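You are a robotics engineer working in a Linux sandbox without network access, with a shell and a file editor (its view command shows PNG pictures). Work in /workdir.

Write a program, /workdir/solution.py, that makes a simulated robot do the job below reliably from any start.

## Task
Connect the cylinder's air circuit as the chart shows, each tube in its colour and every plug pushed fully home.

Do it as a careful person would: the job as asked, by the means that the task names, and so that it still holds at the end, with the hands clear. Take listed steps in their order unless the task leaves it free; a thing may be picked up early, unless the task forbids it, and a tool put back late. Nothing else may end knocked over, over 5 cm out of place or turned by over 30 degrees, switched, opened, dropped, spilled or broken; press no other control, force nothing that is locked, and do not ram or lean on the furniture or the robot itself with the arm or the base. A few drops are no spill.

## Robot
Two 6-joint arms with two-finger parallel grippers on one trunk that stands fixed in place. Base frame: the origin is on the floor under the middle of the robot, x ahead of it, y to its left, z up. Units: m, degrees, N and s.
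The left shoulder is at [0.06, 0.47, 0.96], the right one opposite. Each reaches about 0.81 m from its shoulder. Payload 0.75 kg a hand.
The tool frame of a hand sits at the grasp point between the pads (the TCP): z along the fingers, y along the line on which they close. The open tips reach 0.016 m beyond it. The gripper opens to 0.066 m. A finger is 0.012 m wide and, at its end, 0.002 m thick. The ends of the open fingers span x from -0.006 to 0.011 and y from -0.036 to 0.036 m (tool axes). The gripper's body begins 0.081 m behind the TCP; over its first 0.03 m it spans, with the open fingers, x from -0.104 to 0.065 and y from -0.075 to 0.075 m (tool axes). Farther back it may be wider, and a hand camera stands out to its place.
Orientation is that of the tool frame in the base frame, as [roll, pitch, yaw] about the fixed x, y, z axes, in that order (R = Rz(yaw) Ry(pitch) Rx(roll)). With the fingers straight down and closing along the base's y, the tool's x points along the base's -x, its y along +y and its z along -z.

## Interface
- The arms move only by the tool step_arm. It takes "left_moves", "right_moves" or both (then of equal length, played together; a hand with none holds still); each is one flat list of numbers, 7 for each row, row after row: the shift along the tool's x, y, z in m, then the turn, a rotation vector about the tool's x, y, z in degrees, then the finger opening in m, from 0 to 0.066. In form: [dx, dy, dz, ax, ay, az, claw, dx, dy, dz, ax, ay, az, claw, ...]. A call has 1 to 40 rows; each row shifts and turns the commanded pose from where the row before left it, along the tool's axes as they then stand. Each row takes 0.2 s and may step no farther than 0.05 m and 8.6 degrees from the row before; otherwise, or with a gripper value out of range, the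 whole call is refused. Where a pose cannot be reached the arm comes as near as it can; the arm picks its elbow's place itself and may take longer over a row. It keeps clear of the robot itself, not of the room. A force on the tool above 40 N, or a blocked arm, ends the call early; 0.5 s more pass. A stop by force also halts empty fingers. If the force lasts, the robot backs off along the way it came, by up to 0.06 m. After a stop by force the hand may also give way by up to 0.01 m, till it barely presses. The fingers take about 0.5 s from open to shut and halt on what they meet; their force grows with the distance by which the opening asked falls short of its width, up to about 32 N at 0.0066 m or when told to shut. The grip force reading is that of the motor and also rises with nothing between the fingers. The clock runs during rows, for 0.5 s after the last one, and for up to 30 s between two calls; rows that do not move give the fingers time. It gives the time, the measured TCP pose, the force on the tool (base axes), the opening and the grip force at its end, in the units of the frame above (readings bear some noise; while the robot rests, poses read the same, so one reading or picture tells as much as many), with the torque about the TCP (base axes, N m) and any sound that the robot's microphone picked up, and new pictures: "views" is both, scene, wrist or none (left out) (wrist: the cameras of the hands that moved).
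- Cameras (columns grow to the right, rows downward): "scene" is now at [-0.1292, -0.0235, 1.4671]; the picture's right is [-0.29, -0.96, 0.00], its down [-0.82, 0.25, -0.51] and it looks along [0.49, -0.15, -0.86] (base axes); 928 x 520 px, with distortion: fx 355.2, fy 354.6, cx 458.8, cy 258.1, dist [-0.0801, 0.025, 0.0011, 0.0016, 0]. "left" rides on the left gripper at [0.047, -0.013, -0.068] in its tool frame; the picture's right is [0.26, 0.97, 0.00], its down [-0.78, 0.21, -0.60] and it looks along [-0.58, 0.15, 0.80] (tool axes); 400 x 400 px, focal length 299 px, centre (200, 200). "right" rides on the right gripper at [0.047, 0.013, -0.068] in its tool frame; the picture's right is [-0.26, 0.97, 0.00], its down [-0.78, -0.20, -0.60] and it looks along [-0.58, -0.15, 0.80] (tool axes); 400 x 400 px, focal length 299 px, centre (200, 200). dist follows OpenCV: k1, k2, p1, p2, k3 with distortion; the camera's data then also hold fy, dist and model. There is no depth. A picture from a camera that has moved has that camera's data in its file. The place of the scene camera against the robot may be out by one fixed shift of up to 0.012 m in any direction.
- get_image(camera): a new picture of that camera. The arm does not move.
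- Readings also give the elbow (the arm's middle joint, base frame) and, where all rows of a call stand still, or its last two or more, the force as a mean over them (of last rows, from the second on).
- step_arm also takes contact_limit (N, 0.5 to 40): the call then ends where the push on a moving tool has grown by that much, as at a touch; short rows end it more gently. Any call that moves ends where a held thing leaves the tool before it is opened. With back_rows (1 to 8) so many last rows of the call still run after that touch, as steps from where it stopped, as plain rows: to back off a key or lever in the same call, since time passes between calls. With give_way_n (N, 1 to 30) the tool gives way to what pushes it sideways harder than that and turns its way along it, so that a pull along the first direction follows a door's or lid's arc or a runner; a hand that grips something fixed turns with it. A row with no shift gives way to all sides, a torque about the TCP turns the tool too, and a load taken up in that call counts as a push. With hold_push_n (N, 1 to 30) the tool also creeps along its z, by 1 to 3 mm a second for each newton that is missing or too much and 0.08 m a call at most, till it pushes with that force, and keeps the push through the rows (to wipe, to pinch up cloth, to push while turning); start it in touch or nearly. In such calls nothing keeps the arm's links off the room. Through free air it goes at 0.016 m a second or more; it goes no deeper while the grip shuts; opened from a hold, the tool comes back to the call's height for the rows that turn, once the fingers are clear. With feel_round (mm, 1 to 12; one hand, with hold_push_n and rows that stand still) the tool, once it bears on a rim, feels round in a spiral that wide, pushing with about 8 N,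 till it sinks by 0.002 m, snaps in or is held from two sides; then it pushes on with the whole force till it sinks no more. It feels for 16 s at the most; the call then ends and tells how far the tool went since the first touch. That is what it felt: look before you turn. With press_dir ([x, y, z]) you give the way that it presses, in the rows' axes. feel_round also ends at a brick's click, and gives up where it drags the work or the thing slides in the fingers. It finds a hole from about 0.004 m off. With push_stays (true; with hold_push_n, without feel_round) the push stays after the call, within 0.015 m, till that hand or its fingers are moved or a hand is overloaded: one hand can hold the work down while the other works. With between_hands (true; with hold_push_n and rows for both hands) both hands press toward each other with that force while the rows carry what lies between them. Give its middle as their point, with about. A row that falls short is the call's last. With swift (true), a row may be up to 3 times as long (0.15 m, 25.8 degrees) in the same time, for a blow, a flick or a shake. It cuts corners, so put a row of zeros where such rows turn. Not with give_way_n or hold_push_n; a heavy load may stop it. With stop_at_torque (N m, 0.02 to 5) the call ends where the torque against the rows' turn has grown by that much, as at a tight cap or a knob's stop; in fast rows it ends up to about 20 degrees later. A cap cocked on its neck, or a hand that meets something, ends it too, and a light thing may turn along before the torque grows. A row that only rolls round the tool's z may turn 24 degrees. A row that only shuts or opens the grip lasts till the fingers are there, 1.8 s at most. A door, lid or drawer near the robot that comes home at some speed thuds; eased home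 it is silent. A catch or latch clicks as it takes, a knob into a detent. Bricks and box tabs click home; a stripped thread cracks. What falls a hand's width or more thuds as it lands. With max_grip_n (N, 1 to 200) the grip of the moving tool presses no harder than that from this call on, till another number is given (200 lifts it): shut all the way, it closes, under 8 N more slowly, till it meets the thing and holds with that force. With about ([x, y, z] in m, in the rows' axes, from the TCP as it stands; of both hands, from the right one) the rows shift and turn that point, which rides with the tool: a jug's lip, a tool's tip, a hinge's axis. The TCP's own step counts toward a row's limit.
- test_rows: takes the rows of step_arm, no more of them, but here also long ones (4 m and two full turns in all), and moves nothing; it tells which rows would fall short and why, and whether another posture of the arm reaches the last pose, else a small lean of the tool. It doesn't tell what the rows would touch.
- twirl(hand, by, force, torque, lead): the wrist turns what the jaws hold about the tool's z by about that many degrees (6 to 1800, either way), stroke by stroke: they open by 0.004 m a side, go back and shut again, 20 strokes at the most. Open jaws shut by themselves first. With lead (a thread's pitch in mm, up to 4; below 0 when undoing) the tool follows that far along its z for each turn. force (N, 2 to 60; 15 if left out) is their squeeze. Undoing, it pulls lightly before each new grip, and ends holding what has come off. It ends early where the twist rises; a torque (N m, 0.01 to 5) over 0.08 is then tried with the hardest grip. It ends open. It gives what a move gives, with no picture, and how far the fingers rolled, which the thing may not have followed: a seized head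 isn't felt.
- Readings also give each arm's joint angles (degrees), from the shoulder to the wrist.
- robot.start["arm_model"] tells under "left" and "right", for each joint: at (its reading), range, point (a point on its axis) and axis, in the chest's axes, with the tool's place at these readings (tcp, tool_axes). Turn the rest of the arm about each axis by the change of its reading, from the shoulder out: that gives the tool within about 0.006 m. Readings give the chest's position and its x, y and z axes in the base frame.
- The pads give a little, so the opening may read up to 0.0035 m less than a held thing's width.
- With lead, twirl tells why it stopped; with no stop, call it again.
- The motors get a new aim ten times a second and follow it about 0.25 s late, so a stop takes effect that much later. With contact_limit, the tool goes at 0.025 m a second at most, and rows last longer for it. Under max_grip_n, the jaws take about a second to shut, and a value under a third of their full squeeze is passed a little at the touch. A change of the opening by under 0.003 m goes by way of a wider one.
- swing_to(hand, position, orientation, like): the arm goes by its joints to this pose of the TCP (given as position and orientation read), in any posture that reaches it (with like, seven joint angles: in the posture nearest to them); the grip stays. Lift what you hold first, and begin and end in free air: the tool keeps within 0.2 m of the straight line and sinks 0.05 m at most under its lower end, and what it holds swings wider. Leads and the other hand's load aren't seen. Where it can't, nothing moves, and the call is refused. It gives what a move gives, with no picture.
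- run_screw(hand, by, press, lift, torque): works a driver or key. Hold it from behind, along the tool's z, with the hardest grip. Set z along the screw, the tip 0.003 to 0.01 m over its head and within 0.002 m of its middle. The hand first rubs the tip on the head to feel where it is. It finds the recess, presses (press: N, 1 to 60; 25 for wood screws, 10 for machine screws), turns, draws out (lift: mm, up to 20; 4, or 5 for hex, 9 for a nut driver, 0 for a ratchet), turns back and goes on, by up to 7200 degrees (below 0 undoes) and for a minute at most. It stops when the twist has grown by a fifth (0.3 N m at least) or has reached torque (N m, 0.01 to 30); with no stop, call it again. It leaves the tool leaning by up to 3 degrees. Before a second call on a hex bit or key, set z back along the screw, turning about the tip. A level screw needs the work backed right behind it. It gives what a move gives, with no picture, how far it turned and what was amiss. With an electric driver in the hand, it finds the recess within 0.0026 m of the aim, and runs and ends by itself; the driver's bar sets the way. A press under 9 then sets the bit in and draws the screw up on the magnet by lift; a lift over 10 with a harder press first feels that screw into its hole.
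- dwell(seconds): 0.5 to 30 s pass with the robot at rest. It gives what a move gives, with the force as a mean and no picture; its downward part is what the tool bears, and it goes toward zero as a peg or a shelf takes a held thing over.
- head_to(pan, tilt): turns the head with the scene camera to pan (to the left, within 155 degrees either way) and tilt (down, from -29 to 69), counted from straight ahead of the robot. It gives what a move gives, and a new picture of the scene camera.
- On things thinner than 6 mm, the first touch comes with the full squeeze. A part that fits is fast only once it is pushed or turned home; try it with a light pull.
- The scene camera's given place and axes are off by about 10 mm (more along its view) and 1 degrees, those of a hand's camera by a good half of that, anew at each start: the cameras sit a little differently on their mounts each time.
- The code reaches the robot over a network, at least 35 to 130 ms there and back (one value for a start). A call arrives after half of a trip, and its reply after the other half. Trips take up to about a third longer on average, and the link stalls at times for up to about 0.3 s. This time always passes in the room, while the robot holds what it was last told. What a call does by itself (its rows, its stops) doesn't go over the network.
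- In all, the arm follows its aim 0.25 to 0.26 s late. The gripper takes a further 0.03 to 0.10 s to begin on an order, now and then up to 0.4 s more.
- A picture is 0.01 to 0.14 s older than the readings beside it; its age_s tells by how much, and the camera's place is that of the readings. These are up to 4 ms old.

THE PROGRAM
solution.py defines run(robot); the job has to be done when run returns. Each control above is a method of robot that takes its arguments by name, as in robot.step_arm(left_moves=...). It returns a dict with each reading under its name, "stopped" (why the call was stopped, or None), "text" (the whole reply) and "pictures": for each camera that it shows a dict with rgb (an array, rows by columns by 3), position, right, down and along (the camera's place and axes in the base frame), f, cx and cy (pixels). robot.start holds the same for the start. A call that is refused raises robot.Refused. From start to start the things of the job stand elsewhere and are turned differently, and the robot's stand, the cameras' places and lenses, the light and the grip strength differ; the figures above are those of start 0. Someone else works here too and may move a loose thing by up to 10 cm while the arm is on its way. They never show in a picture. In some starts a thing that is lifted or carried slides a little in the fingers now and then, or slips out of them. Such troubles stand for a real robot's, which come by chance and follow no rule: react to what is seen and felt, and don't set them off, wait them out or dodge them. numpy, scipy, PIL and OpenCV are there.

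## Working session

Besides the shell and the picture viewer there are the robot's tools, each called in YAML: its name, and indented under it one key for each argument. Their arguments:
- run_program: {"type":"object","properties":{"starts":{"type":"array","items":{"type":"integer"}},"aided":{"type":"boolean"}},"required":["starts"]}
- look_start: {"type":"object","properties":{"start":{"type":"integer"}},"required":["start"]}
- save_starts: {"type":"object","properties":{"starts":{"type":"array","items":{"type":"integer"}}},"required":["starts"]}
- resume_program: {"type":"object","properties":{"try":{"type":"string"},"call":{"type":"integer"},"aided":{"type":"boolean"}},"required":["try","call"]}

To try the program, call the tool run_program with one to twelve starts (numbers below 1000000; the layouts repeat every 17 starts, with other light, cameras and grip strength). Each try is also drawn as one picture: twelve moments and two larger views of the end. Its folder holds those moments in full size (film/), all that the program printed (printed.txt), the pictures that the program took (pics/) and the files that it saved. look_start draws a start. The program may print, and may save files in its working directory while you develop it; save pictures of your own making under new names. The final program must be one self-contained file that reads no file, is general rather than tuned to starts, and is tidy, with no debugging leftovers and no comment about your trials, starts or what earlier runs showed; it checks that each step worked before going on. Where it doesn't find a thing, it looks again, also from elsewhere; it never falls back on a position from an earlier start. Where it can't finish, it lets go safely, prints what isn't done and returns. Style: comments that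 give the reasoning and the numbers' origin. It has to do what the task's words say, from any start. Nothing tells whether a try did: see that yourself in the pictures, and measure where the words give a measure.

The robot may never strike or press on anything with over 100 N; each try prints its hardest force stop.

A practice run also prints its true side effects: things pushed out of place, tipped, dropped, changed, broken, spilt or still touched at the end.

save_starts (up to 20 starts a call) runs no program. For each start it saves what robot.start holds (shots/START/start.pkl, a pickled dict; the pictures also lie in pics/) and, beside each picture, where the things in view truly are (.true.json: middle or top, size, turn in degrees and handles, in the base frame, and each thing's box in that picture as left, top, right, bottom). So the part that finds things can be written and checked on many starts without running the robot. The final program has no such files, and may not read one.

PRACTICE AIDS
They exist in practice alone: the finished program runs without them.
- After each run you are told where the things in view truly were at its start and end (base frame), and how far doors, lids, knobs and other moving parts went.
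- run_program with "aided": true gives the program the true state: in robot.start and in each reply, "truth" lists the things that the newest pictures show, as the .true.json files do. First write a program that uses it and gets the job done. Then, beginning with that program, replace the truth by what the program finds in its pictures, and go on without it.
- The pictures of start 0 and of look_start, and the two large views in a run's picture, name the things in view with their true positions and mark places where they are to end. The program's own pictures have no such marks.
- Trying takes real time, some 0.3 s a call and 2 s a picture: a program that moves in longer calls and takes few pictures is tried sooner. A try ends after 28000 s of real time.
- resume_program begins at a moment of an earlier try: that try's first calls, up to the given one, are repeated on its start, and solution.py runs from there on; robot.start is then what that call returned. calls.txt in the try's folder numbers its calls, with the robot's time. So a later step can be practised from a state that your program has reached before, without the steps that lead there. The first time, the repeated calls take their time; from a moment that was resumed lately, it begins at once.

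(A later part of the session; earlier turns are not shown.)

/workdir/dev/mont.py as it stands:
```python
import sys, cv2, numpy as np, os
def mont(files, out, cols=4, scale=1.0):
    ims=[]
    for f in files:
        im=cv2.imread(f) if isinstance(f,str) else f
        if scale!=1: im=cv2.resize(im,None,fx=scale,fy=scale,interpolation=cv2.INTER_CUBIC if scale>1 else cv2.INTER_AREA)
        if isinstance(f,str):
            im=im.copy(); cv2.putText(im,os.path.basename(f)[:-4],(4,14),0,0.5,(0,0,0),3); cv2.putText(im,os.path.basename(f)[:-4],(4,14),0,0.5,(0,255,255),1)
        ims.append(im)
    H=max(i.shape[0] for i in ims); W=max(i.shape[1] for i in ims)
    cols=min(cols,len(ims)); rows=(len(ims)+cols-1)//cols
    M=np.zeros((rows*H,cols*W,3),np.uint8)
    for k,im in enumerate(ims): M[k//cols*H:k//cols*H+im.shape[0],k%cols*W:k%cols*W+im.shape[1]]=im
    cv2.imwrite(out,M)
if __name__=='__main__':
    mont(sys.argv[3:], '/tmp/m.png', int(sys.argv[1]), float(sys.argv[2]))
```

run_program:
  starts: [108,114,120,122,125,127,129,123,133,132]
  aided: true

```text
start 108: the program ran to its end; ended at 1075 s after 601 calls; force stops 0; side effects: none; picture: runs/028_start108/film.png
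truly, at the start (base frame, m): blue air tube middle [0.346, 0.346, 0.744]; blue tube plug middle [0.295, 0.247, 0.746], turned -15.0 degrees; blue tube plug middle [0.346, 0.233, 0.747], turned -11.0 degrees; blue air tube middle [0.53, -0.425, 0.743]; blue tube plug middle [0.488, -0.321, 0.746], turned 8.0 degrees; blue tube plug middle [0.54, -0.313, 0.746], turned 8.0 degrees; yellow air tube middle [0.39, -0.395, 0.743]; yellow tube plug middle [0.387, -0.283, 0.746], turned -12.0 degrees; yellow tube plug middle [0.438, -0.294, 0.746], turned -12.0 degrees; red air tube middle [0.481, 0.316, 0.743]; red tube plug middle [0.526, 0.213, 0.746], turned 36.0 degrees; red tube plug middle [0.567, 0.244, 0.746], turned 36.0 degrees; red air tube middle [0.387, 0.314, 0.744]; red tube plug middle [0.427, 0.206, 0.746], turned 29.0 degrees; red tube plug middle [0.466, 0.238, 0.746], turned 31.0 degrees; circuit chart middle [0.734, -0.16, 0.873], turned -88.0 degrees
truly, at the end (base frame, m): blue air tube middle [0.42, 0.117, 0.799]; blue tube plug middle [0.431, 0.07, 0.799], turned -134.0 degrees; blue tube plug middle [0.346, 0.09, 0.8], turned 167.0 degrees; blue air tube middle [0.391, -0.072, 0.821]; blue tube plug middle [0.355, -0.138, 0.799], turned 75.0 degrees; blue tube plug middle [0.346, 0.04, 0.799], turned 19.0 degrees; yellow air tube middle [0.439, -0.015, 0.804]; yellow tube plug middle [0.381, -0.074, 0.799], turned 73.0 degrees; yellow tube plug middle [0.431, 0.028, 0.799], turned 39.0 degrees; red air tube middle [0.475, -0.058, 0.8]; red tube plug middle [0.521, -0.005, 0.799], turned 154.0 degrees; red tube plug middle [0.407, -0.116, 0.799], turned 150.0 degrees; red air tube middle [0.446, -0.153, 0.802]; red tube plug middle [0.407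, -0.162, 0.799], turned -91.0 degrees; red tube plug middle [0.521, -0.125, 0.799], turned 111.0 degrees

start 114: the program ran to its end; ended at 922 s after 525 calls; force stops 0; side effects: none; picture: runs/028_start114/film.png
truly, at the start (base frame, m): blue air tube middle [0.266, 0.315, 0.743]; blue tube plug middle [0.292, 0.206, 0.746], turned 27.0 degrees; blue tube plug middle [0.338, 0.229, 0.746], turned 27.0 degrees; blue air tube middle [0.455, -0.367, 0.743]; blue tube plug middle [0.472, -0.256, 0.746], turned -22.0 degrees; blue tube plug middle [0.52, -0.276, 0.746], turned -22.0 degrees; yellow air tube middle [0.263, -0.383, 0.743]; yellow tube plug middle [0.271, -0.271, 0.746], turned -17.0 degrees; yellow tube plug middle [0.321, -0.286, 0.746], turned -17.0 degrees; red air tube middle [0.528, 0.34, 0.743]; red tube plug middle [0.488, 0.236, 0.746], turned -8.0 degrees; red tube plug middle [0.539, 0.229, 0.746], turned -8.0 degrees; red air tube middle [0.42, 0.312, 0.743]; red tube plug middle [0.395, 0.203, 0.746], turned 0.0 degrees; red tube plug middle [0.447, 0.203, 0.746], turned 0.0 degrees; circuit chart middle [0.705, -0.016, 0.873], turned -84.0 degrees
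truly, at the end (base frame, m): blue air tube middle [0.426, 0.121, 0.806]; blue tube plug middle [0.346, 0.09, 0.799], turned 90.0 degrees; blue tube plug middle [0.431, 0.07, 0.799], turned 162.0 degrees; blue air tube middle [0.355, -0.076, 0.81]; blue tube plug middle [0.346, 0.04, 0.8], turned 150.0 degrees; blue tube plug middle [0.355, -0.137, 0.799], turned 90.0 degrees; yellow air tube middle [0.426, -0.065, 0.836]; yellow tube plug middle [0.431, 0.028, 0.799], turned 126.0 degrees; yellow tube plug middle [0.381, -0.073, 0.799], turned 92.0 degrees; red air tube middle [0.482, -0.057, 0.805]; red tube plug middle [0.521, -0.005, 0.799], turned 158.0 degrees; red tube plug middle [0.407, -0.116, 0.799], turned 141.0 degrees; red air tube middle [0.457, -0.14, 0.809]; red tube plug middle [0.407, -0.162, 0.799], turned -66.0 degrees; red tube plug middle [0.521, -0.125, 0.799], turned 138.0 degrees

start 120: the program ran to its end; ended at 1847 s after 1020 calls; force stops 0; side effects: none; picture: runs/028_start120/film.png
truly, at the start (base frame, m): blue air tube middle [0.417, 0.315, 0.743]; blue tube plug middle [0.346, 0.229, 0.746], turned -26.0 degrees; blue tube plug middle [0.392, 0.206, 0.746], turned -26.0 degrees; blue air tube middle [0.665, -0.395, 0.743]; blue tube plug middle [0.656, -0.283, 0.746], turned -9.0 degrees; blue tube plug middle [0.707, -0.291, 0.746], turned -9.0 degrees; yellow air tube middle [0.574, -0.368, 0.743]; yellow tube plug middle [0.494, -0.289, 0.746], turned 32.0 degrees; yellow tube plug middle [0.538, -0.262, 0.746], turned 32.0 degrees; red air tube middle [0.662, 0.316, 0.743]; red tube plug middle [0.605, 0.22, 0.746], turned -17.0 degrees; red tube plug middle [0.655, 0.204, 0.746], turned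 -17.0 degrees; red air tube middle [0.511, 0.36, 0.743]; red tube plug middle [0.497, 0.249, 0.746], turned 6.0 degrees; red tube plug middle [0.549, 0.255, 0.746], turned 6.0 degrees
truly, at the end (base frame, m): blue air tube middle [0.636, 0.15, 0.773]; blue tube plug middle [0.531, 0.07, 0.799], turned 176.0 degrees; blue tube plug middle [0.793, 0.246, 0.747], turned 117.0 degrees; blue air tube middle [0.486, -0.074, 0.831]; blue tube plug middle [0.455, -0.138, 0.8], turned 81.0 degrees; blue tube plug middle [0.446, 0.04, 0.799], turned 44.0 degrees; yellow air tube middle [0.471, -0.025, 0.804]; yellow tube plug middle [0.481, -0.074, 0.799], turned 79.0 degrees; yellow tube plug middle [0.531, 0.028, 0.799], turned 64.0 degrees; red air tube middle [0.594, -0.063, 0.812]; red tube plug middle [0.621, -0.005, 0.799], turned -179.0 degrees; red tube plug middle [0.507, -0.116, 0.799], turned 145.0 degrees; red air tube middle [0.568, -0.157, 0.797]; red tube plug middle [0.507, -0.162, 0.799], turned -73.0 degrees; red tube plug middle [0.621, -0.125, 0.799], turned 54.0 degrees
Not done: the blue tube between P1 and A.

start 122: the program ran to its end; ended at 1188 s after 614 calls; force stops 0; side effects: none; picture: runs/028_start122/film.png
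truly, at the start (base frame, m): blue air tube middle [0.389, 0.521, 0.744]; blue tube plug middle [0.353, 0.415, 0.746], turned -5.0 degrees; blue tube plug middle [0.405, 0.41, 0.746], turned -5.0 degrees; blue air tube middle [0.609, -0.223, 0.743]; blue tube plug middle [0.548, -0.128, 0.746], turned 20.0 degrees; blue tube plug middle [0.597, -0.111, 0.746], turned 20.0 degrees; yellow air tube middle [0.438, -0.229, 0.743]; yellow tube plug middle [0.362, -0.147, 0.746], turned 29.0 degrees; yellow tube plug middle [0.407, -0.121, 0.746], turned 29.0 degrees; red air tube middle [0.601, 0.501, 0.743]; red tube plug middle [0.551, 0.4, 0.746], turned -13.0 degrees; red tube plug middle [0.602, 0.388, 0.746], turned -13.0 degrees; red air tube middle [0.406, 0.452, 0.743]; red tube plug middle [0.373, 0.344, 0.746], turned -4.0 degrees; red tube plug middle [0.425, 0.341, 0.746], turned -4.0 degrees
truly, at the end (base frame, m): blue air tube middle [0.474, 0.258, 0.798]; blue tube plug middle [0.481, 0.22, 0.799], turned 136.0 degrees; blue tube plug middle [0.396, 0.241, 0.799], turned -20.0 degrees; blue air tube middle [0.422, 0.077, 0.847]; blue tube plug middle [0.405, 0.012, 0.799], turned 81.0 degrees; blue tube plug middle [0.396, 0.19, 0.799], turned -34.0 degrees; yellow air tube middle [0.437, 0.163, 0.807]; yellow tube plug middle [0.481, 0.178, 0.799], turned 158.0 degrees; yellow tube plug middle [0.431, 0.076, 0.799], turned -64.0 degrees; red air tube middle [0.497, 0.1, 0.802]; red tube plug middle [0.571, 0.145, 0.799], turned 165.0 degrees; red tube plug middle [0.457, 0.034, 0.799], turned 174.0 degrees; red air tube middle [0.514, 0.002, 0.811]; red tube plug middle [0.571, 0.025, 0.799], turned 147.0 degrees; red tube plug middle [0.457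, -0.012, 0.799], turned 66.0 degrees

start 125: the program ran to its end; ended at 820 s after 442 calls; force stops 0; side effects: none; picture: runs/028_start125/film.png
truly, at the start (base frame, m): blue air tube middle [0.346, 0.346, 0.744]; blue tube plug middle [0.295, 0.247, 0.746], turned -15.0 degrees; blue tube plug middle [0.346, 0.233, 0.747], turned -11.0 degrees; blue air tube middle [0.53, -0.425, 0.743]; blue tube plug middle [0.488, -0.321, 0.746], turned 8.0 degrees; blue tube plug middle [0.54, -0.313, 0.746], turned 8.0 degrees; yellow air tube middle [0.39, -0.395, 0.743]; yellow tube plug middle [0.387, -0.283, 0.746], turned -12.0 degrees; yellow tube plug middle [0.438, -0.294, 0.746], turned -12.0 degrees; red air tube middle [0.481, 0.316, 0.743]; red tube plug middle [0.526, 0.213, 0.746], turned 36.0 degrees; red tube plug middle [0.567, 0.244, 0.746], turned 36.0 degrees; red air tube middle [0.387, 0.314, 0.744]; red tube plug middle [0.427, 0.206, 0.746], turned 29.0 degrees; red tube plug middle [0.466, 0.238, 0.746], turned 30.0 degrees
truly, at the end (base frame, m): blue air tube middle [0.433, 0.109, 0.803]; blue tube plug middle [0.346, 0.09, 0.799], turned 106.0 degrees; blue tube plug middle [0.431, 0.07, 0.799], turned 174.0 degrees; blue air tube middle [0.392, -0.076, 0.832]; blue tube plug middle [0.355, -0.138, 0.799], turned 86.0 degrees; blue tube plug middle [0.346, 0.039, 0.799], turned 14.0 degrees; yellow air tube middle [0.407, -0.081, 0.834]; yellow tube plug middle [0.431, 0.028, 0.799], turned 107.0 degrees; yellow tube plug middle [0.381, -0.074, 0.799], turned 96.0 degrees; red air tube middle [0.481, -0.061, 0.803]; red tube plug middle [0.521, -0.005, 0.799], turned 161.0 degrees; red tube plug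 middle [0.407, -0.116, 0.799], turned 152.0 degrees; red air tube middle [0.453, -0.165, 0.798]; red tube plug middle [0.407, -0.162, 0.799], turned -127.0 degrees; red tube plug middle [0.521, -0.125, 0.799], turned 109.0 degrees

start 127: the program ran to its end; ended at 734 s after 421 calls; force stops 0; side effects: none; picture: runs/028_start127/film.png
truly, at the start (base frame, m): blue air tube middle [0.341, 0.418, 0.743]; blue tube plug middle [0.303, 0.312, 0.746], turned -6.0 degrees; blue tube plug middle [0.355, 0.307, 0.746], turned -6.0 degrees; blue air tube middle [0.458, -0.356, 0.743]; blue tube plug middle [0.474, -0.245, 0.746], turned -22.0 degrees; blue tube plug middle [0.522, -0.264, 0.746], turned -22.0 degrees; yellow air tube middle [0.376, -0.33, 0.743]; yellow tube plug middle [0.346, -0.222, 0.746], turned 2.0 degrees; yellow tube plug middle [0.398, -0.22, 0.746], turned 2.0 degrees; red air tube middle [0.615, 0.333, 0.743]; red tube plug middle [0.555, 0.242, 0.746], turned -24.0 degrees; red tube plug middle [0.603, 0.221, 0.746], turned -24.0 degrees; red air tube middle [0.476, 0.375, 0.743]; red tube plug middle [0.425, 0.275, 0.746], turned -14.0 degrees; red tube plug middle [0.475, 0.263, 0.746], turned -14.0 degrees; circuit chart middle [0.741, 0.112, 0.873], turned -91.0 degrees
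truly, at the end (base frame, m): blue air tube middle [0.413, 0.167, 0.798]; blue tube plug middle [0.431, 0.12, 0.799], turned 162.0 degrees; blue tube plug middle [0.345, 0.14, 0.8], turned -137.0 degrees; blue air tube middle [0.388, -0.018, 0.832]; blue tube plug middle [0.355, -0.088, 0.8], turned 86.0 degrees; blue tube plug middle [0.346, 0.09, 0.799], turned 45.0 degrees; yellow air tube middle [0.405, -0.003, 0.816]; yellow tube plug middle [0.381, -0.024, 0.799], turned 86.0 degrees; yellow tube plug middle [0.431, 0.078, 0.799], turned 36.0 degrees; red air tube middle [0.484, 0.009, 0.805]; red tube plug middle [0.521, 0.045, 0.8], turned 157.0 degrees; red tube plug middle [0.407, -0.066, 0.799], turned 157.0 degrees; red air tube middle [0.462, -0.086, 0.795]; red tube plug middle [0.407, -0.111, 0.799], turned -119.0 degrees; red tube plug middle [0.521, -0.075, 0.799], turned 74.0 degrees

start 129: the program ran to its end; ended at 822 s after 449 calls; force stops 0; side effects: none; picture: runs/028_start129/film.png
truly, at the start (base frame, m): blue air tube middle [0.463, 0.429, 0.743]; blue tube plug middle [0.394, 0.341, 0.746], turned -25.0 degrees; blue tube plug middle [0.441, 0.319, 0.746], turned -25.0 degrees; blue air tube middle [0.61, -0.325, 0.743]; blue tube plug middle [0.582, -0.216, 0.746], turned 1.0 degrees; blue tube plug middle [0.634, -0.215, 0.746], turned 1.0 degrees; yellow air tube middle [0.503, -0.306, 0.743]; yellow tube plug middle [0.457, -0.204, 0.746], turned 11.0 degrees; yellow tube plug middle [0.508, -0.195, 0.746], turned 11.0 degrees; red air tube middle [0.703, 0.443, 0.743]; red tube plug middle [0.632, 0.356, 0.746], turned -26.0 degrees; red tube plug middle [0.678, 0.333, 0.746], turned -26.0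 degrees; red air tube middle [0.547, 0.441, 0.743]; red tube plug middle [0.521, 0.332, 0.746], turned 0.0 degrees; red tube plug middle [0.573, 0.332, 0.746], turned 0.0 degrees
truly, at the end (base frame, m): blue air tube middle [0.537, 0.212, 0.809]; blue tube plug middle [0.531, 0.17, 0.799], turned 164.0 degrees; blue tube plug middle [0.446, 0.19, 0.798], turned -127.0 degrees; blue air tube middle [0.485, 0.025, 0.832]; blue tube plug middle [0.455, -0.038, 0.799], turned 78.0 degrees; blue tube plug middle [0.446, 0.14, 0.799], turned 41.0 degrees; yellow air tube middle [0.49, 0.096, 0.802]; yellow tube plug middle [0.481, 0.026, 0.799], turned -42.0 degrees; yellow tube plug middle [0.531, 0.128, 0.799], turned -174.0 degrees; red air tube middle [0.585, 0.038, 0.814]; red tube plug middle [0.621, 0.095, 0.799], turned -172.0 degrees; red tube plug middle [0.507, -0.016, 0.799], turned 154.0 degrees; red air tube middle [0.557, -0.045, 0.803]; red tube plug middle [0.507, -0.062, 0.799], turned -86.0 degrees; red tube plug middle [0.621, -0.025, 0.799], turned 81.0 degrees

start 123: the program ran to its end; ended at 1176 s after 680 calls; force stops 0; side effects: none; picture: runs/028_start123/film.png
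truly, at the start (base frame, m): blue air tube middle [0.35, 0.413, 0.743]; blue tube plug middle [0.284, 0.323, 0.746], turned -23.0 degrees; blue tube plug middle [0.332, 0.303, 0.746], turned -23.0 degrees; blue air tube middle [0.639, -0.286, 0.743]; blue tube plug middle [0.614, -0.177, 0.746], turned -1.0 degrees; blue tube plug middle [0.666, -0.178, 0.746], turned -1.0 degrees; yellow air tube middle [0.49, -0.309, 0.743]; yellow tube plug middle [0.431, -0.214, 0.746], turned 18.0 degrees; yellow tube plug middle [0.48, -0.197, 0.746], turned 18.0 degrees; red air tube middle [0.547, 0.444, 0.743]; red tube plug middle [0.537, 0.332, 0.746], turned 8.0 degrees; red tube plug middle [0.588, 0.339, 0.746], turned 8.0 degrees; red air tube middle [0.469, 0.426, 0.743]; red tube plug middle [0.429, 0.321, 0.746], turned -8.0 degrees; red tube plug middle [0.481, 0.314, 0.746], turned -8.0 degrees
truly, at the end (base frame, m): blue air tube middle [0.472, 0.219, 0.799]; blue tube plug middle [0.481, 0.17, 0.8], turned 171.0 degrees; blue tube plug middle [0.396, 0.19, 0.8], turned -119.0 degrees; blue air tube middle [0.456, 0.049, 0.817]; blue tube plug middle [0.405, -0.038, 0.799], turned 73.0 degrees; blue tube plug middle [0.396, 0.14, 0.799], turned 18.0 degrees; yellow air tube middle [0.458, 0.114, 0.83]; yellow tube plug middle [0.481, 0.128, 0.799], turned -55.0 degrees; yellow tube plug middle [0.431, 0.026, 0.8], turned 89.0 degrees; red air tube middle [0.524, 0.061, 0.807]; red tube plug middle [0.571, 0.095, 0.799], turned 175.0 degrees; red tube plug middle [0.457, -0.016, 0.799], turned 173.0 degrees; red air tube middle [0.521, -0.052, 0.795]; red tube plug middle [0.457, -0.062, 0.799], turned -84.0 degrees; red tube plug middle [0.571, -0.025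, 0.799], turned 67.0 degrees

start 133: the program ran to its end; ended at 1604 s after 842 calls; force stops 3, the hardest at 52 N; side effects: none; picture: runs/028_start133/film.png
truly, at the start (base frame, m): blue air tube middle [0.317, 0.313, 0.743]; blue tube plug middle [0.332, 0.202, 0.746], turned 21.0 degrees; blue tube plug middle [0.38, 0.221, 0.746], turned 21.0 degrees; blue air tube middle [0.596, -0.419, 0.743]; blue tube plug middle [0.517, -0.339, 0.746], turned 31.0 degrees; blue tube plug middle [0.561, -0.312, 0.746], turned 31.0 degrees; yellow air tube middle [0.353, -0.388, 0.743]; yellow tube plug middle [0.312, -0.284, 0.746], turned 8.0 degrees; yellow tube plug middle [0.363, -0.276, 0.746], turned 8.0 degrees; red air tube middle [0.57, 0.317, 0.743]; red tube plug middle [0.544, 0.208, 0.746], turned 0.0 degrees; red tube plug middle [0.596, 0.208, 0.746], turned 0.0 degrees; red air tube middle [0.492, 0.328, 0.743]; red tube plug middle [0.448, 0.225, 0.746], turned -10.0 degrees; red tube plug middle [0.499, 0.216, 0.746], turned -10.0 degrees; circuit chart middle [0.758, 0.07, 0.873], turned -96.0 degrees
truly, at the end (base frame, m): blue air tube middle [0.474, 0.122, 0.804]; blue tube plug middle [0.396, 0.09, 0.799], turned 94.0 degrees; blue tube plug middle [0.481, 0.07, 0.799], turned 172.0 degrees; blue air tube middle [0.433, -0.078, 0.837]; blue tube plug middle [0.405, -0.138, 0.799], turned 63.0 degrees; blue tube plug middle [0.396, 0.04, 0.799], turned 14.0 degrees; yellow air tube middle [0.468, -0.047, 0.834]; yellow tube plug middle [0.431, -0.074, 0.799], turned 92.0 degrees; yellow tube plug middle [0.481, 0.028, 0.799], turned 25.0 degrees; red air tube middle [0.555, -0.102, 0.804]; red tube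 plug middle [0.457, -0.116, 0.799], turned 108.0 degrees; red tube plug middle [0.571, -0.005, 0.799], turned -77.0 degrees; red air tube middle [0.513, -0.165, 0.792]; red tube plug middle [0.571, -0.125, 0.799], turned -94.0 degrees; red tube plug middle [0.457, -0.162, 0.799], turned 66.0 degrees

start 132: the program ran to its end; ended at 823 s after 466 calls; force stops 0; side effects: none; picture: runs/028_start132/film.png
truly, at the start (base frame, m): blue air tube middle [0.397, 0.308, 0.743]; blue tube plug middle [0.377, 0.199, 0.746], turned 2.0 degrees; blue tube plug middle [0.428, 0.201, 0.746], turned 5.0 degrees; blue air tube middle [0.594, -0.437, 0.743]; blue tube plug middle [0.609, -0.326, 0.746], turned -21.0 degrees; blue tube plug middle [0.658, -0.345, 0.746], turned -21.0 degrees; yellow air tube middle [0.404, -0.419, 0.743]; yellow tube plug middle [0.413, -0.308, 0.746], turned -18.0 degrees; yellow tube plug middle [0.463, -0.324, 0.746], turned -18.0 degrees; red air tube middle [0.563, 0.292, 0.743]; red tube plug middle [0.602, 0.187, 0.746], turned 34.0 degrees; red tube plug middle [0.645, 0.216, 0.746], turned 34.0 degrees; red air tube middle [0.476, 0.253, 0.743]; red tube plug middle [0.485, 0.141, 0.746], turned 16.0 degrees; red tube plug middle [0.534, 0.157, 0.746], turned 19.0 degrees
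truly, at the end (base frame, m): blue air tube middle [0.528, 0.066, 0.8]; blue tube plug middle [0.531, 0.02, 0.799], turned 163.0 degrees; blue tube plug middle [0.446, 0.04, 0.799], turned -127.0 degrees; blue air tube middle [0.489, -0.124, 0.826]; blue tube plug middle [0.455, -0.188, 0.799], turned 76.0 degrees; blue tube plug middle [0.446, -0.01, 0.799], turned 32.0 degrees; yellow air tube middle [0.506, -0.093, 0.818]; yellow tube plug middle [0.481, -0.124, 0.799], turned 61.0 degrees; yellow tube plug middle [0.531, -0.022, 0.799], turned 56.0 degrees; red air tube middle [0.581, -0.121, 0.809]; red tube plug middle [0.621, -0.055, 0.8], turned -95.0 degrees; red tube plug middle [0.507, -0.166, 0.799], turned 71.0 degrees; red air tube middle [0.564, -0.166, 0.805]; red tube plug middle [0.507, -0.212, 0.8], turned -105.0 degrees; red tube plug middle [0.621, -0.175, 0.799], turned 60.0 degrees
```

```bash
cd /workdir; grep -n 'MOVE\|put down\|missed\|!!\|RECHECK\|overshoot\|heard' runs/028_start120/dbg.txt | cut -c1-190 | head -90
```

```text
20: 40 MOVE red hand over right R 5.1 ('left', 65, False, 0, 0, 0, 0.026, 0.003) [ 21.2 329.4 -44.7] (array([ -15. , -319.5]), -120)
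52: 98    heard: snap
57:106 MOVE red plug in right M2 1.2 ('right', 61, False, 0, 0, 0, 0.026, 0.003) [  21.4 -265.8  -44.7] None
92:158    heard: snap
96:166 MOVE red plug in left C 2.8 ('left', 55, False, 10, 0, 0, 0.026, 0.003) [132.6 299.4 -44.7] (array([-59.3, 306.5]), 130)
117:195    heard: snap
121:203 MOVE red plug in left M4 0.0 ('left', 55, False, 0, 0, 0, 0.026, 0.003) [-31.  360.4 -44.7] None
141:230    heard: snap
145:238 MOVE yellow plug in right M14 0.2 ('right', 55, False, 0, 0, 0, 0.026, 0.003) [  10.5 -218.5  -44.7] (array([ -53.8, -305.3]), -100)
160:262   overshoot 0.8
172:279   overshoot 2.3
186:298    heard: snap
190:306 MOVE yellow plug in right P2 1.2 ('right', 61, False, 0, 0, 0, 0.026, 0.003) [ -57.  -273.5  -44.7] None
206:335    heard: snap
211:344 MOVE blue plug in left P1 0.0 ('left', 55, False, 0, 0, 0, 0.026, 0.003) [-128.8  310.2  -44.7] (array([ -3.8, 449.3]), 100)
227:373    heard: snap
238:393 MOVE blue lay down left A 10.0 ('left', 105, True, 0, 0, 0, 0.026, 0.003) [106.9 254.4 -44.7] None
251:413 MOVE blue lay down left A 29.7 ('left', 105, False, 0, 0, 0.0255, 0.014, 0.002) [122.1 231.4 -44.7] None
262:431 MOVE blue plug in left A 2.3 ('left', 55, False, 0, 0, 0, 0.026, 0.003) [162.6 262.2 -44.7] None
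275:453 MOVE blue lay down left A 25.1 ('left', 105, False, 0, 0, 0, 0.026, 0.003) [119.5 274.7 -44.7] None
287:473 MOVE blue plug in left A 25.9 ('left', 61, False, -10, 0, 0, 0.026, 0.003) [142.9 287.1 -44.7] None
299:493 MOVE blue lay down left A 43.6 ('left', 105, False, 0, 8, 0, 0.026, 0.003) [126.  244.7 -44.7] None
312:513 MOVE blue lay down left A 32.2 ('left', 105, False, 0, 0, 0, 0.026, 0.003) [106.8 225.5 -28.7] None
327:533 MOVE blue plug in left A 31.1 ('left', 55, False, 0, 0, 0, 0.026, 0.003) [165.7 172.8 -28.7] None
339:553 MOVE blue lay down left A 39.8 ('left', 105, False, 0, -8, 0, 0.026, 0.003) [125.8 213.7 -28.7] None
354:573 MOVE blue plug in left A 42.0 ('left', 55, False, 0, 0, 0, 0.026, 0.003) [161.4 262.3 -44.7] None
366:595 MOVE blue lay down left A 47.5 ('left', 105, True, -12, 24, 0, 0.019, 0) [118.  153.5 -28.7] None
378:615 MOVE blue lay down left A 60.5 ('left', 105, False, 0, 0, 0.0255, 0.014, 0.002) [123.  231.2 -44.7] None
392:635 MOVE blue plug in left A 62.0 ('left', 64, False, -20, 0, 0, 0.026, 0.003) [122.8 278.7 -44.7] None
404:655 MOVE blue plug in left A 72.6 ('left', 55, False, 0, 0, 0, 0.026, 0.003) [160.6 262.3 -44.7] None
417:677 MOVE blue lay down left A 41.7 ('left', 105, False, 0, -12, 0.0255, 0.014, 0.002) [139.4 190.8 -28.7] None
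429:692 MOVE blue plug in left A 19.5 ('left', 55, False, -10, 0, 0, 0.026, 0.003) [199.9 250.4 -44.7] None
443:712 MOVE blue lay down left A 63.9 ('left', 105, False, 0, 0, 0, 0.026, 0.003) [111.3 219.  -28.7] None
456:732 MOVE blue lay down left A 67.9 ('left', 105, False, 0, 8, 0, 0.026, 0.003) [135.4 245.5 -44.7] None
469:752 MOVE blue plug in left A 61.3 ('left', 55, False, 0, 0, 0, 0.026, 0.003) [165.7 172.8 -28.7] None
481:772 MOVE blue plug in left A 76.6 ('left', 64, False, -20, 0, 0, 0.026, 0.003) [122.9 275.  -44.7] None
493:792 MOVE blue lay down left A 78.3 ('left', 105, True, -12, 24, 0, 0.019, 0) [118.  153.5 -28.7] None
505:812 MOVE blue plug in left A 31.9 ('left', 61, False, -10, 0, 0, 0.026, 0.003) [142.3 284.8 -44.7] None
517:832 MOVE blue lay down left A 97.4 ('left', 90, False, 0, 24, 0.0255, 0.014, 0.002) [127.4 209.  -28.7] None
542:868 MOVE blue lay down left A 44.6 ('left', 105, False, 0, -24, 0.0255, 0.014, 0) [147.6 179.5 -28.7] None
554:888 MOVE blue plug in left A 41.4 ('left', 58, False, 0, 0, 0, 0.026, 0.003) [156.2 220.4 -28.7] None
568:908 MOVE blue lay down left A 83.6 ('left', 105, False, 0, 8, 0, 0.026, 0.003) [126.6 245.  -44.7] None
593:944 MOVE blue plug in left A 82.2 ('left', 55, False, 0, 0, 0, 0.026, 0.003) [155.  215.7 -28.7] None
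598:950 MOVE blue plug in right M1 0.0 ('right', 55, False, 0, 0, 0, 0.026, 0.003) [ 172.3 -209.3  -44.7] (array([  27.8, -369.3]), -80)
612:976    heard: snap
617:984 MOVE blue plug in right B 0.0 ('right', 55, False, 0, 0, 0, 0.026, 0.003) [  28.7 -370.6  -44.7] None
634:1013    heard: snap
```

```bash
cd /workdir; grep -n 'MOVE\|put down\|missed\|!!\|RECHECK\|overshoot\|heard\|eased' runs/028_start133/dbg.txt | cut -c1-230
```

```text
16: 34 MOVE red hand over right R 5.0 ('left', 65, False, 0, 0, 0, 0.026, 0.003) [116.4 285.4 -44.7] (array([  34. , -342.3]), -110)
49: 89    heard: snap
54: 97 MOVE red plug in right M2 0.0 ('right', 55, False, 0, 0, 0, 0.026, 0.003) [  43.  -291.1  -44.7] None
64:114 !! step_arm t 212.7 stopped: stopped in row 4 (right hand): the held thing left the tool; the commanded pose is now the measured one [([0.4318, -0.2124, 0.8433], [2.5, 0.9, -3.2], [31.5, 21.3, 0.0, 136.2, -11.8, -38.7, 2.7]
65:114   put down (array([ 140., -331.]), -90) 0.0
66:114   put down (array([ 140., -331.]), -90) 0.0
70:120 MOVE red lay down right M2 16.1 ('right', 90, False, 0, -24, 0, 0.019, 0) [144.5  -6.2  -6.7] None
77:129 MOVE red lay down right M2 16.1 ('right', 90, False, 0, -24, 0, 0.019, 0) [144.5  -8.2  -6.7] None
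81:136 !! step_arm t 282.4 stopped: stopped in row 1 (right hand): the force on the tool passed its limit at 40 N (the readings are from after the stop); the commanded pose is now the measured one [([0.5791, -0.0828, 0.8114], [-4.
83:139   eased [-9.3 26.4 38.7] [-15.5   5.1  22.6]
84:140 !! step_arm t 287.1 stopped: stopped in row 6 (right hand): the force on the tool passed its limit at 40 N (the readings are from after the stop); the commanded pose is now the measured one [([0.5757, -0.0923, 0.8175], [-5.
88:143 MOVE red lay down right M2 17.6 ('right', 90, False, 12, -24, 0, 0.019, 0) [146.1  -8.5  -6.7] None
91:146 !! step_arm t 309.0 stopped: stopped in row 27 (right hand): the force on the tool passed its limit at 52 N (the readings are from after the stop); the commanded pose is now the measured one [([0.5547, -0.0988, 0.8057], [-1
98:155 MOVE red plug in right M2 8.8 ('right', 64, False, 28, 8, 0, 0.026, 0.003) [ 271.4 -206.7  -44.7] None
105:166 MOVE red lay down right M2 13.1 ('right', 90, False, 0, -24, 0.0255, 0.014, 0.002) [ 218.7 -153.1  -44.7] None
117:184 MOVE red plug in right M2 8.8 ('right', 64, False, 28, 8, 0, 0.026, 0.003) [136.7 -33.1  -6.7] None
125:195 MOVE red lay down right M2 17.0 ('right', 75, True, -12, -12, -0.019, 0.014, 0.002) [138.9  -7.1  -6.7] None
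130:208   missed, gap 0.0
136:219 MOVE red plug in right M2 0.7 ('right', 55, False, 10, 0, 0, 0.026, 0.003) [ 237.7 -172.1  -44.7] None
140:225 MOVE red lay down right M2 18.1 ('right', 90, False, 0, -12, 0.0255, 0.014, 0.002) [129.7 -11.2  -6.7] None
144:226 MOVE red lay down right M2 26.3 ('right', 105, True, 12, -24, 0.0255, 0.014, -0.003) [220.6 -69.6 -44.7] None
150:237 MOVE red plug in right M2 10.0 ('right', 64, False, -28, -8, 0, 0.026, 0.003) [142.5 -10.   -6.7] None
155:249    heard: pop
156:249   missed, gap 0.0
158:255 RECHECK R [Way(cost=0.0, hand='right', slant=55, flipped=False)]
161:261 MOVE red hand over right M2 5.2 ('left', 65, False, 0, 0, 0, 0.026, 0.003) [ 21.5 302.7 -44.7] (array([ 181. , -356.5]), -60)
185:315    heard: snap
197:337 MOVE red plug in right R 9.0 ('right', 55, False, -10, 0, 0, 0.026, 0.003) [ 117.1 -221.8  -44.7] None
204:343 MOVE red lay down right R 9.0 ('right', 90, False, 0, 0, 0, 0.026, 0.003) [ 159.4 -300.4  -44.7] None
210:352   put down (array([ 121.8, -351.1]), -70) 0.0114
214:361 MOVE red plug in right R 1.8 ('right', 64, False, 0, 0, 0, 0.026, 0.003) [ 117.  -349.6  -44.7] None
233:387    heard: snap
238:400 MOVE red plug in right M4 4.6 ('right', 64, False, -20, 0, 0, 0.026, 0.003) [ 120.4 -193.5  -44.7] (array([ -80. , -333.3]), -110)
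242:411 MOVE red plug in right M4 2.2 ('right', 55, False, 0, 0, 0, 0.026, 0.003) [  73.5 -164.1  -44.7] (array([ -80. , -333.3]), -110)
247:422 MOVE red lay down right M4 11.6 ('right', 105, False, 0, -8, 0, 0.026, 0.003) [ 188.6 -138.2  -44.7] (array([ -80. , -333.3]), -110)
251:433 MOVE red lay down right M4 16.0 ('right', 105, False, 0, -12, 0, 0.019, 0) [186.  -93.4 -44.7] (array([ -80. , -333.3]), -110)
257:450   put down (array([   0., -210.]), 65) 0.0114
260:460 MOVE red plug in right M4 0.0 ('right', 55, False, 0, 0, 0, 0.026, 0.003) [ -57.6 -296.   -44.7] (array([ -80. , -333.3]), -110)
274:486    heard: snap
278:494 MOVE red plug in right C 0.7 ('right', 55, False, -10, 0, 0, 0.026, 0.003) [ -49.2 -275.4  -44.7] None
284:504   put down (array([  74.6, -317.7]), -80) 0.0114
287:513 MOVE red plug in right C 5.4 ('right', 55, False, 28, 0, 0, 0.026, 0.003) [  98.2 -294.7  -44.7] None
304:542    heard: snap
308:550 MOVE yellow plug in right M14 0.2 ('right', 55, False, 0, 0, 0, 0.026, 0.003) [-120.6 -211.7  -44.7] (array([ -53.8, -305.3]), -100)
313:557   eased [ 0.5 -0.3  1.3] [-3.8 -0.5  3.1]
326:576    heard: snap
330:584 MOVE yellow plug in right P2 0.0 ('right', 55, False, 0, 0, 0, 0.026, 0.003) [ -62.8 -326.1  -44.7] None
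378:655    heard: snap
383:665 MOVE blue plug in left P1 0.0 ('left', 55, False, 0, 0, 0, 0.026, 0.003) [-49.7 296.2 -44.7] (array([ -3.8, 449.3]), 100)
398:693    heard: snap
403:701 MOVE blue plug in left A 0.7 ('left', 55, False, 10, 0, 0, 0.026, 0.003) [  9.3 376.6 -44.7] None
420:725    heard: snap
424:733 MOVE blue plug in right M1 0.0 ('right', 55, False, 0, 0, 0, 0.026, 0.003) [  93.3 -267.1  -44.7] (array([ -26., -374.]), -90)
439:760   overshoot 0.9
471:801    heard: snap
475:809 MOVE blue plug in right B 0.0 ('right', 55, False, 0, 0, 0, 0.026, 0.003) [ -83.4 -301.2  -44.7] None
492:835    heard: snap
```

```bash
cd /workdir; sed -n 209,262p runs/028_start120/dbg.txt | cut -c1-200 | grep -v shift; ls runs/028_start120/ | awk -F_ '/^d3[4-9]/' | tr '\n' ' '; cd runs/028_start120; python3 ../../dev/mont.py 2 0.86 d344_scene_blue.jpg d381_scene_blue.jpg; grep -n "^ *3[45][0-9]\|^ *36[0-9]" calls.txt | cut -c1-140 | head -30
```

```text
344 chart 0.44 [276.  96. -51.] -6 M14* 0.84 M1 0.20 M4* 0.82 M2* 0.84 C* 0.81 R* 0.84 P2* 0.81 P1 0.16 B 0.32 A 0.34
344 scene blue 0.0 (-128,310) -130; 0.0 (-83,283) -140; 0.0 (220,-216) 80; 0.0 (170,-208) 80; 8.8 (-10,449) 29; 14.7 (-63,410) -140;
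344 MOVE blue plug in left P1 0.0 ('left', 55, False, 0, 0, 0, 0.026, 0.003) [-128.8  310.2  -44.7] (array([ -3.8, 449.3]), 100)
346   near 1.18 0.43 [-9.9 -6.2 -2.5] yaw -130->-134 pitch 2
346   grasp ('left', 55, False, 0, 0, 0, 0.026, 0.003)
348   near 1.24 0.45 [-1.6  0.2  0.2] yaw -134->-133 pitch 1
354   down [-1.3  1.   2.1] [-2.9  3.6  9.5]
357   held 0.48 gap 0.0115 ahead 3.6 deep 4.4 y -0.1 slant 56 side -3
362   held 0.38 gap 0.0115 ahead 3.8 deep 3.7 y 0.6 slant 54 side -2
362   port P1 0.47 [-0.4 -0.2 -1.1] tip [-14.4  32.1  19.8] tilt [-0.5 -2.6]
364   held 0.38 gap 0.0115 ahead 3.5 deep 4.8 y 0.5 slant 54 side -2
364   port P1 0.53 [ 1.1 -1.4 -0.7] tip [-5.3 23.5 15.4] tilt [ 0.  -0.6]
366   held 0.41 gap 0.0115 ahead 4.1 deep 3.1 y 0.6 slant 60 side -3
366   port P1 0.55 [-0.6 -1.1  0.1] tip [0.4 3.2 2.6] tilt [-4.5  3.7]
368   settled [ 0.1 -0.5  2.9]
369   touch [ 0.8 -0.6 -2.7] [-1.6  0.6  2.4]
371   felt [ 0.8 -1.6 -8.9] [-1.6  1.3  2.9] : it sank and bears again, or is
372   bear 9 0 [-0.7  0.5  0.1] [6.6 1.3 6.4]
373    heard: snap
373   bear 12 0 [ 0.2  0.8 -5. ] [-2.5  0.9 14.5]
381 chart 0.44 [276.  96. -51.] -6 M14* 0.84 M1 0.19 M4* 0.82 M2* 0.83 C* 0.81 R* 0.84 P2* 0.81 P1* 0.82 B 0.32 A 0.35
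381   loose 0.0 (220,-216) L 30; 0.0 (170,-208) L 30; 29.8 (118,153)  0;
381 scene blue 29.8 (118,153) -170;
383   loose 0.0 (230,-224) L 30; 14.1 (122,110)  0; 0.0 (181,-219) L 30; 18.7 (283,107)  20; 15.8 (279,52)  20; 25.7 (150,178)  0;
383 scene blue 14.1 (122,110) -149; 18.7 (283,107) 110; 15.8 (279,52) -120; 25.7 (150,178) 100;
385   loose 0.0 (302,321)  30; 6.4 (286,48) L 30; 16.1 (117,219) L 30; 13.1 (283,109) L 30; 28.8 (124,210) L 30; 31.8 (136,166) L 30;
385 scene blue 180.0 (302,321) 20;
390   loose 4.7 (284,107)  26; 8.5 (280,1) L 26; 0.0 (106,254)  0; 9.9 (270,23) L 26; 0.0 (297,327)  0; 0.0 (121,270)  0;
390 scene blue 160.7 (284,107) 100; 0.0 (106,254) -149; 0.0 (297,327) 50; 0.0 (121,270) 170;
393 MOVE blue lay down left A 10.0 ('left', 105, True, 0, 0, 0, 0.026, 0.003) [106.9 254.4 -44.7] None
395   near 0.76 0.20 [  2.7 -27.9   8.1] yaw -150->-139 pitch 28
399 chart 0.44 [276.  96. -51.] -6 M14* 0.84 M1 0.19 M4* 0.82 M2* 0.83 C* 0.82 R* 0.83 P2* 0.81 P1* 0.82 B 0.32 A 0.35
399   loose 0.0 (172,-209) L 30; 0.0 (220,-216) L 30; 28.7 (118,153)  0;
399 scene blue 28.7 (118,153) -170;
401   loose 0.0 (233,-226) L 30; 14.3 (113,111)  0; 0.0 (192,-239) L 30; 17.7 (122,231)  0; 11.0 (283,89)  30; 24.0 (155,167)  0;
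401 scene blue 14.3 (113,111) -160; 17.7 (122,231) 119; 11.0 (283,89) -130; 24.0 (155,167) 80;
403   loose 0.0 (298,323)  30; 17.2 (118,220) L 30; 9.1 (281,57) L 30; 12.4 (283,111) L 30; 29.8 (140,167) L 30; 32.7 (167,247) L 30;
403 scene blue 180.0 (298,323) 29;
408   loose 14.6 (270,6)  28; 16.1 (117,271)  2; 10.1 (279,99)  28; 10.5 (276,63)  28; 21.1 (273,31)  28; 21.4 (125,243)  2;
408 scene blue 182.6 (270,6) -109; 28.1 (117,271) -160; 178.1 (279,99) 100; 178.5 (276,63) 100; 189.1 (273,31) -109; 33.4 (125,243) 170;
410   loose 0.0 (168,-210) L 30; 0.0 (217,-217) L 30; 25.6 (149,-393)  30;
410 scene blue
413 MOVE blue lay down left A 29.7 ('left', 105, False, 0, 0, 0.0255, 0.014, 0.002) [122.1 231.4 -44.7] None
415   near 0.77 0.21 [ -4.7 -10.3  -2.7] yaw 120->-144 pitch 31
419 chart 0.44 [276.  96. -51.] -6 M14* 0.84 M1 0.19 M4* 0.82 M2* 0.84 C* 0.81 R* 0.83 P2* 0.80 P1* 0.82 B 0.33 A 0.35
419   loose 0.0 (220,-216) L 30; 0.0 (172,-209) L 30; 29.4 (118,153)  0;
419 scene blue 29.4 (118,153) -170;
421   loose 0.0 (231,-223) L 30; 0.0 (182,-241) L 30; 15.2 (144,118)  0; 17.2 (103,119)  0; 8.9 (288,108)  22; 21.4 (160,140)  0;
421 scene blue 15.2 (144,118) 0; 17.2 (103,119) 180; 8.9 (288,108) 100; 21.4 (160,140) 40;
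423   loose 0.0 (299,321) L 30; 7.9 (282,61) L 30; 17.7 (116,219) L 30; 25.3 (138,171) L 30; 5.6 (270,301) L 30; 29.8 (147,256) L 30;
423 scene blue
428   loose 0.0 (119,273)  0; 16.8 (284,-1)  28; 10.4 (277,66)  28; 22.5 (274,40)  28; 23.2 (109,221)  0; 2.3 (162,262)  0;
428 scene blue 0.0 (119,273) -170; 184.8 (284,-1) -80; 178.4 (277,66) 100; 190.5 (274,40) 100; 23.2 (109,221) 170; 2.3 (162,262) -40;
431 MOVE blue plug in left A 2.3 ('left', 55, False, 0, 0, 0, 0.026, 0.003) [162.6 262.2 -44.7] None
d344_scene_blue.jpg d344_scene_red.jpg d344_scene_yellow.jpg d346_near.jpg d348_near.jpg d362_portP1.jpg d364_portP1.jpg d366_portP1.jpg d381_scene_blue.jpg d381_scene_red.jpg d381_scene_yellow.jpg d383_scene_blue.jpg d385_scene_blue.jpg d390_scene_blue.jpg d395_near.jpg d395_notfound.jpg d399_scene_blue.jpg d399_scene_red.jpg d399_scene_yellow.jpg 340:340 604.4 s step_arm
341:341 610.1 s step_arm
342:342 611.0 s swing_to
343:343 612.0 s step_arm
344:344 612.1 s get_image
345:345 619.8 s step_arm
346:346 619.8 s get_image
347:347 621.9 s step_arm
348:348 622.0 s get_image
349:349 623.7 s step_arm
350:350 624.5 s step_arm
351:351 625.3 s step_arm
352:352 626.1 s step_arm
353:353 626.9 s step_arm
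354:354 627.7 s step_arm
355:355 628.6 s step_arm
356:356 629.4 s step_arm
357:357 629.5 s get_image
358:358 635.4 s step_arm
359:359 638.0 s dwell
360:360 642.8 s step_arm
361:361 644.6 s step_arm
362:362 644.7 s get_image
363:363 646.2 s step_arm
364:364 646.3 s get_image
365:365 648.0 s step_arm
366:366 648.0 s get_image
367:367 649.6 s step_arm
368:368 650.4 s step_arm
369:369 651.1 s step_arm
```

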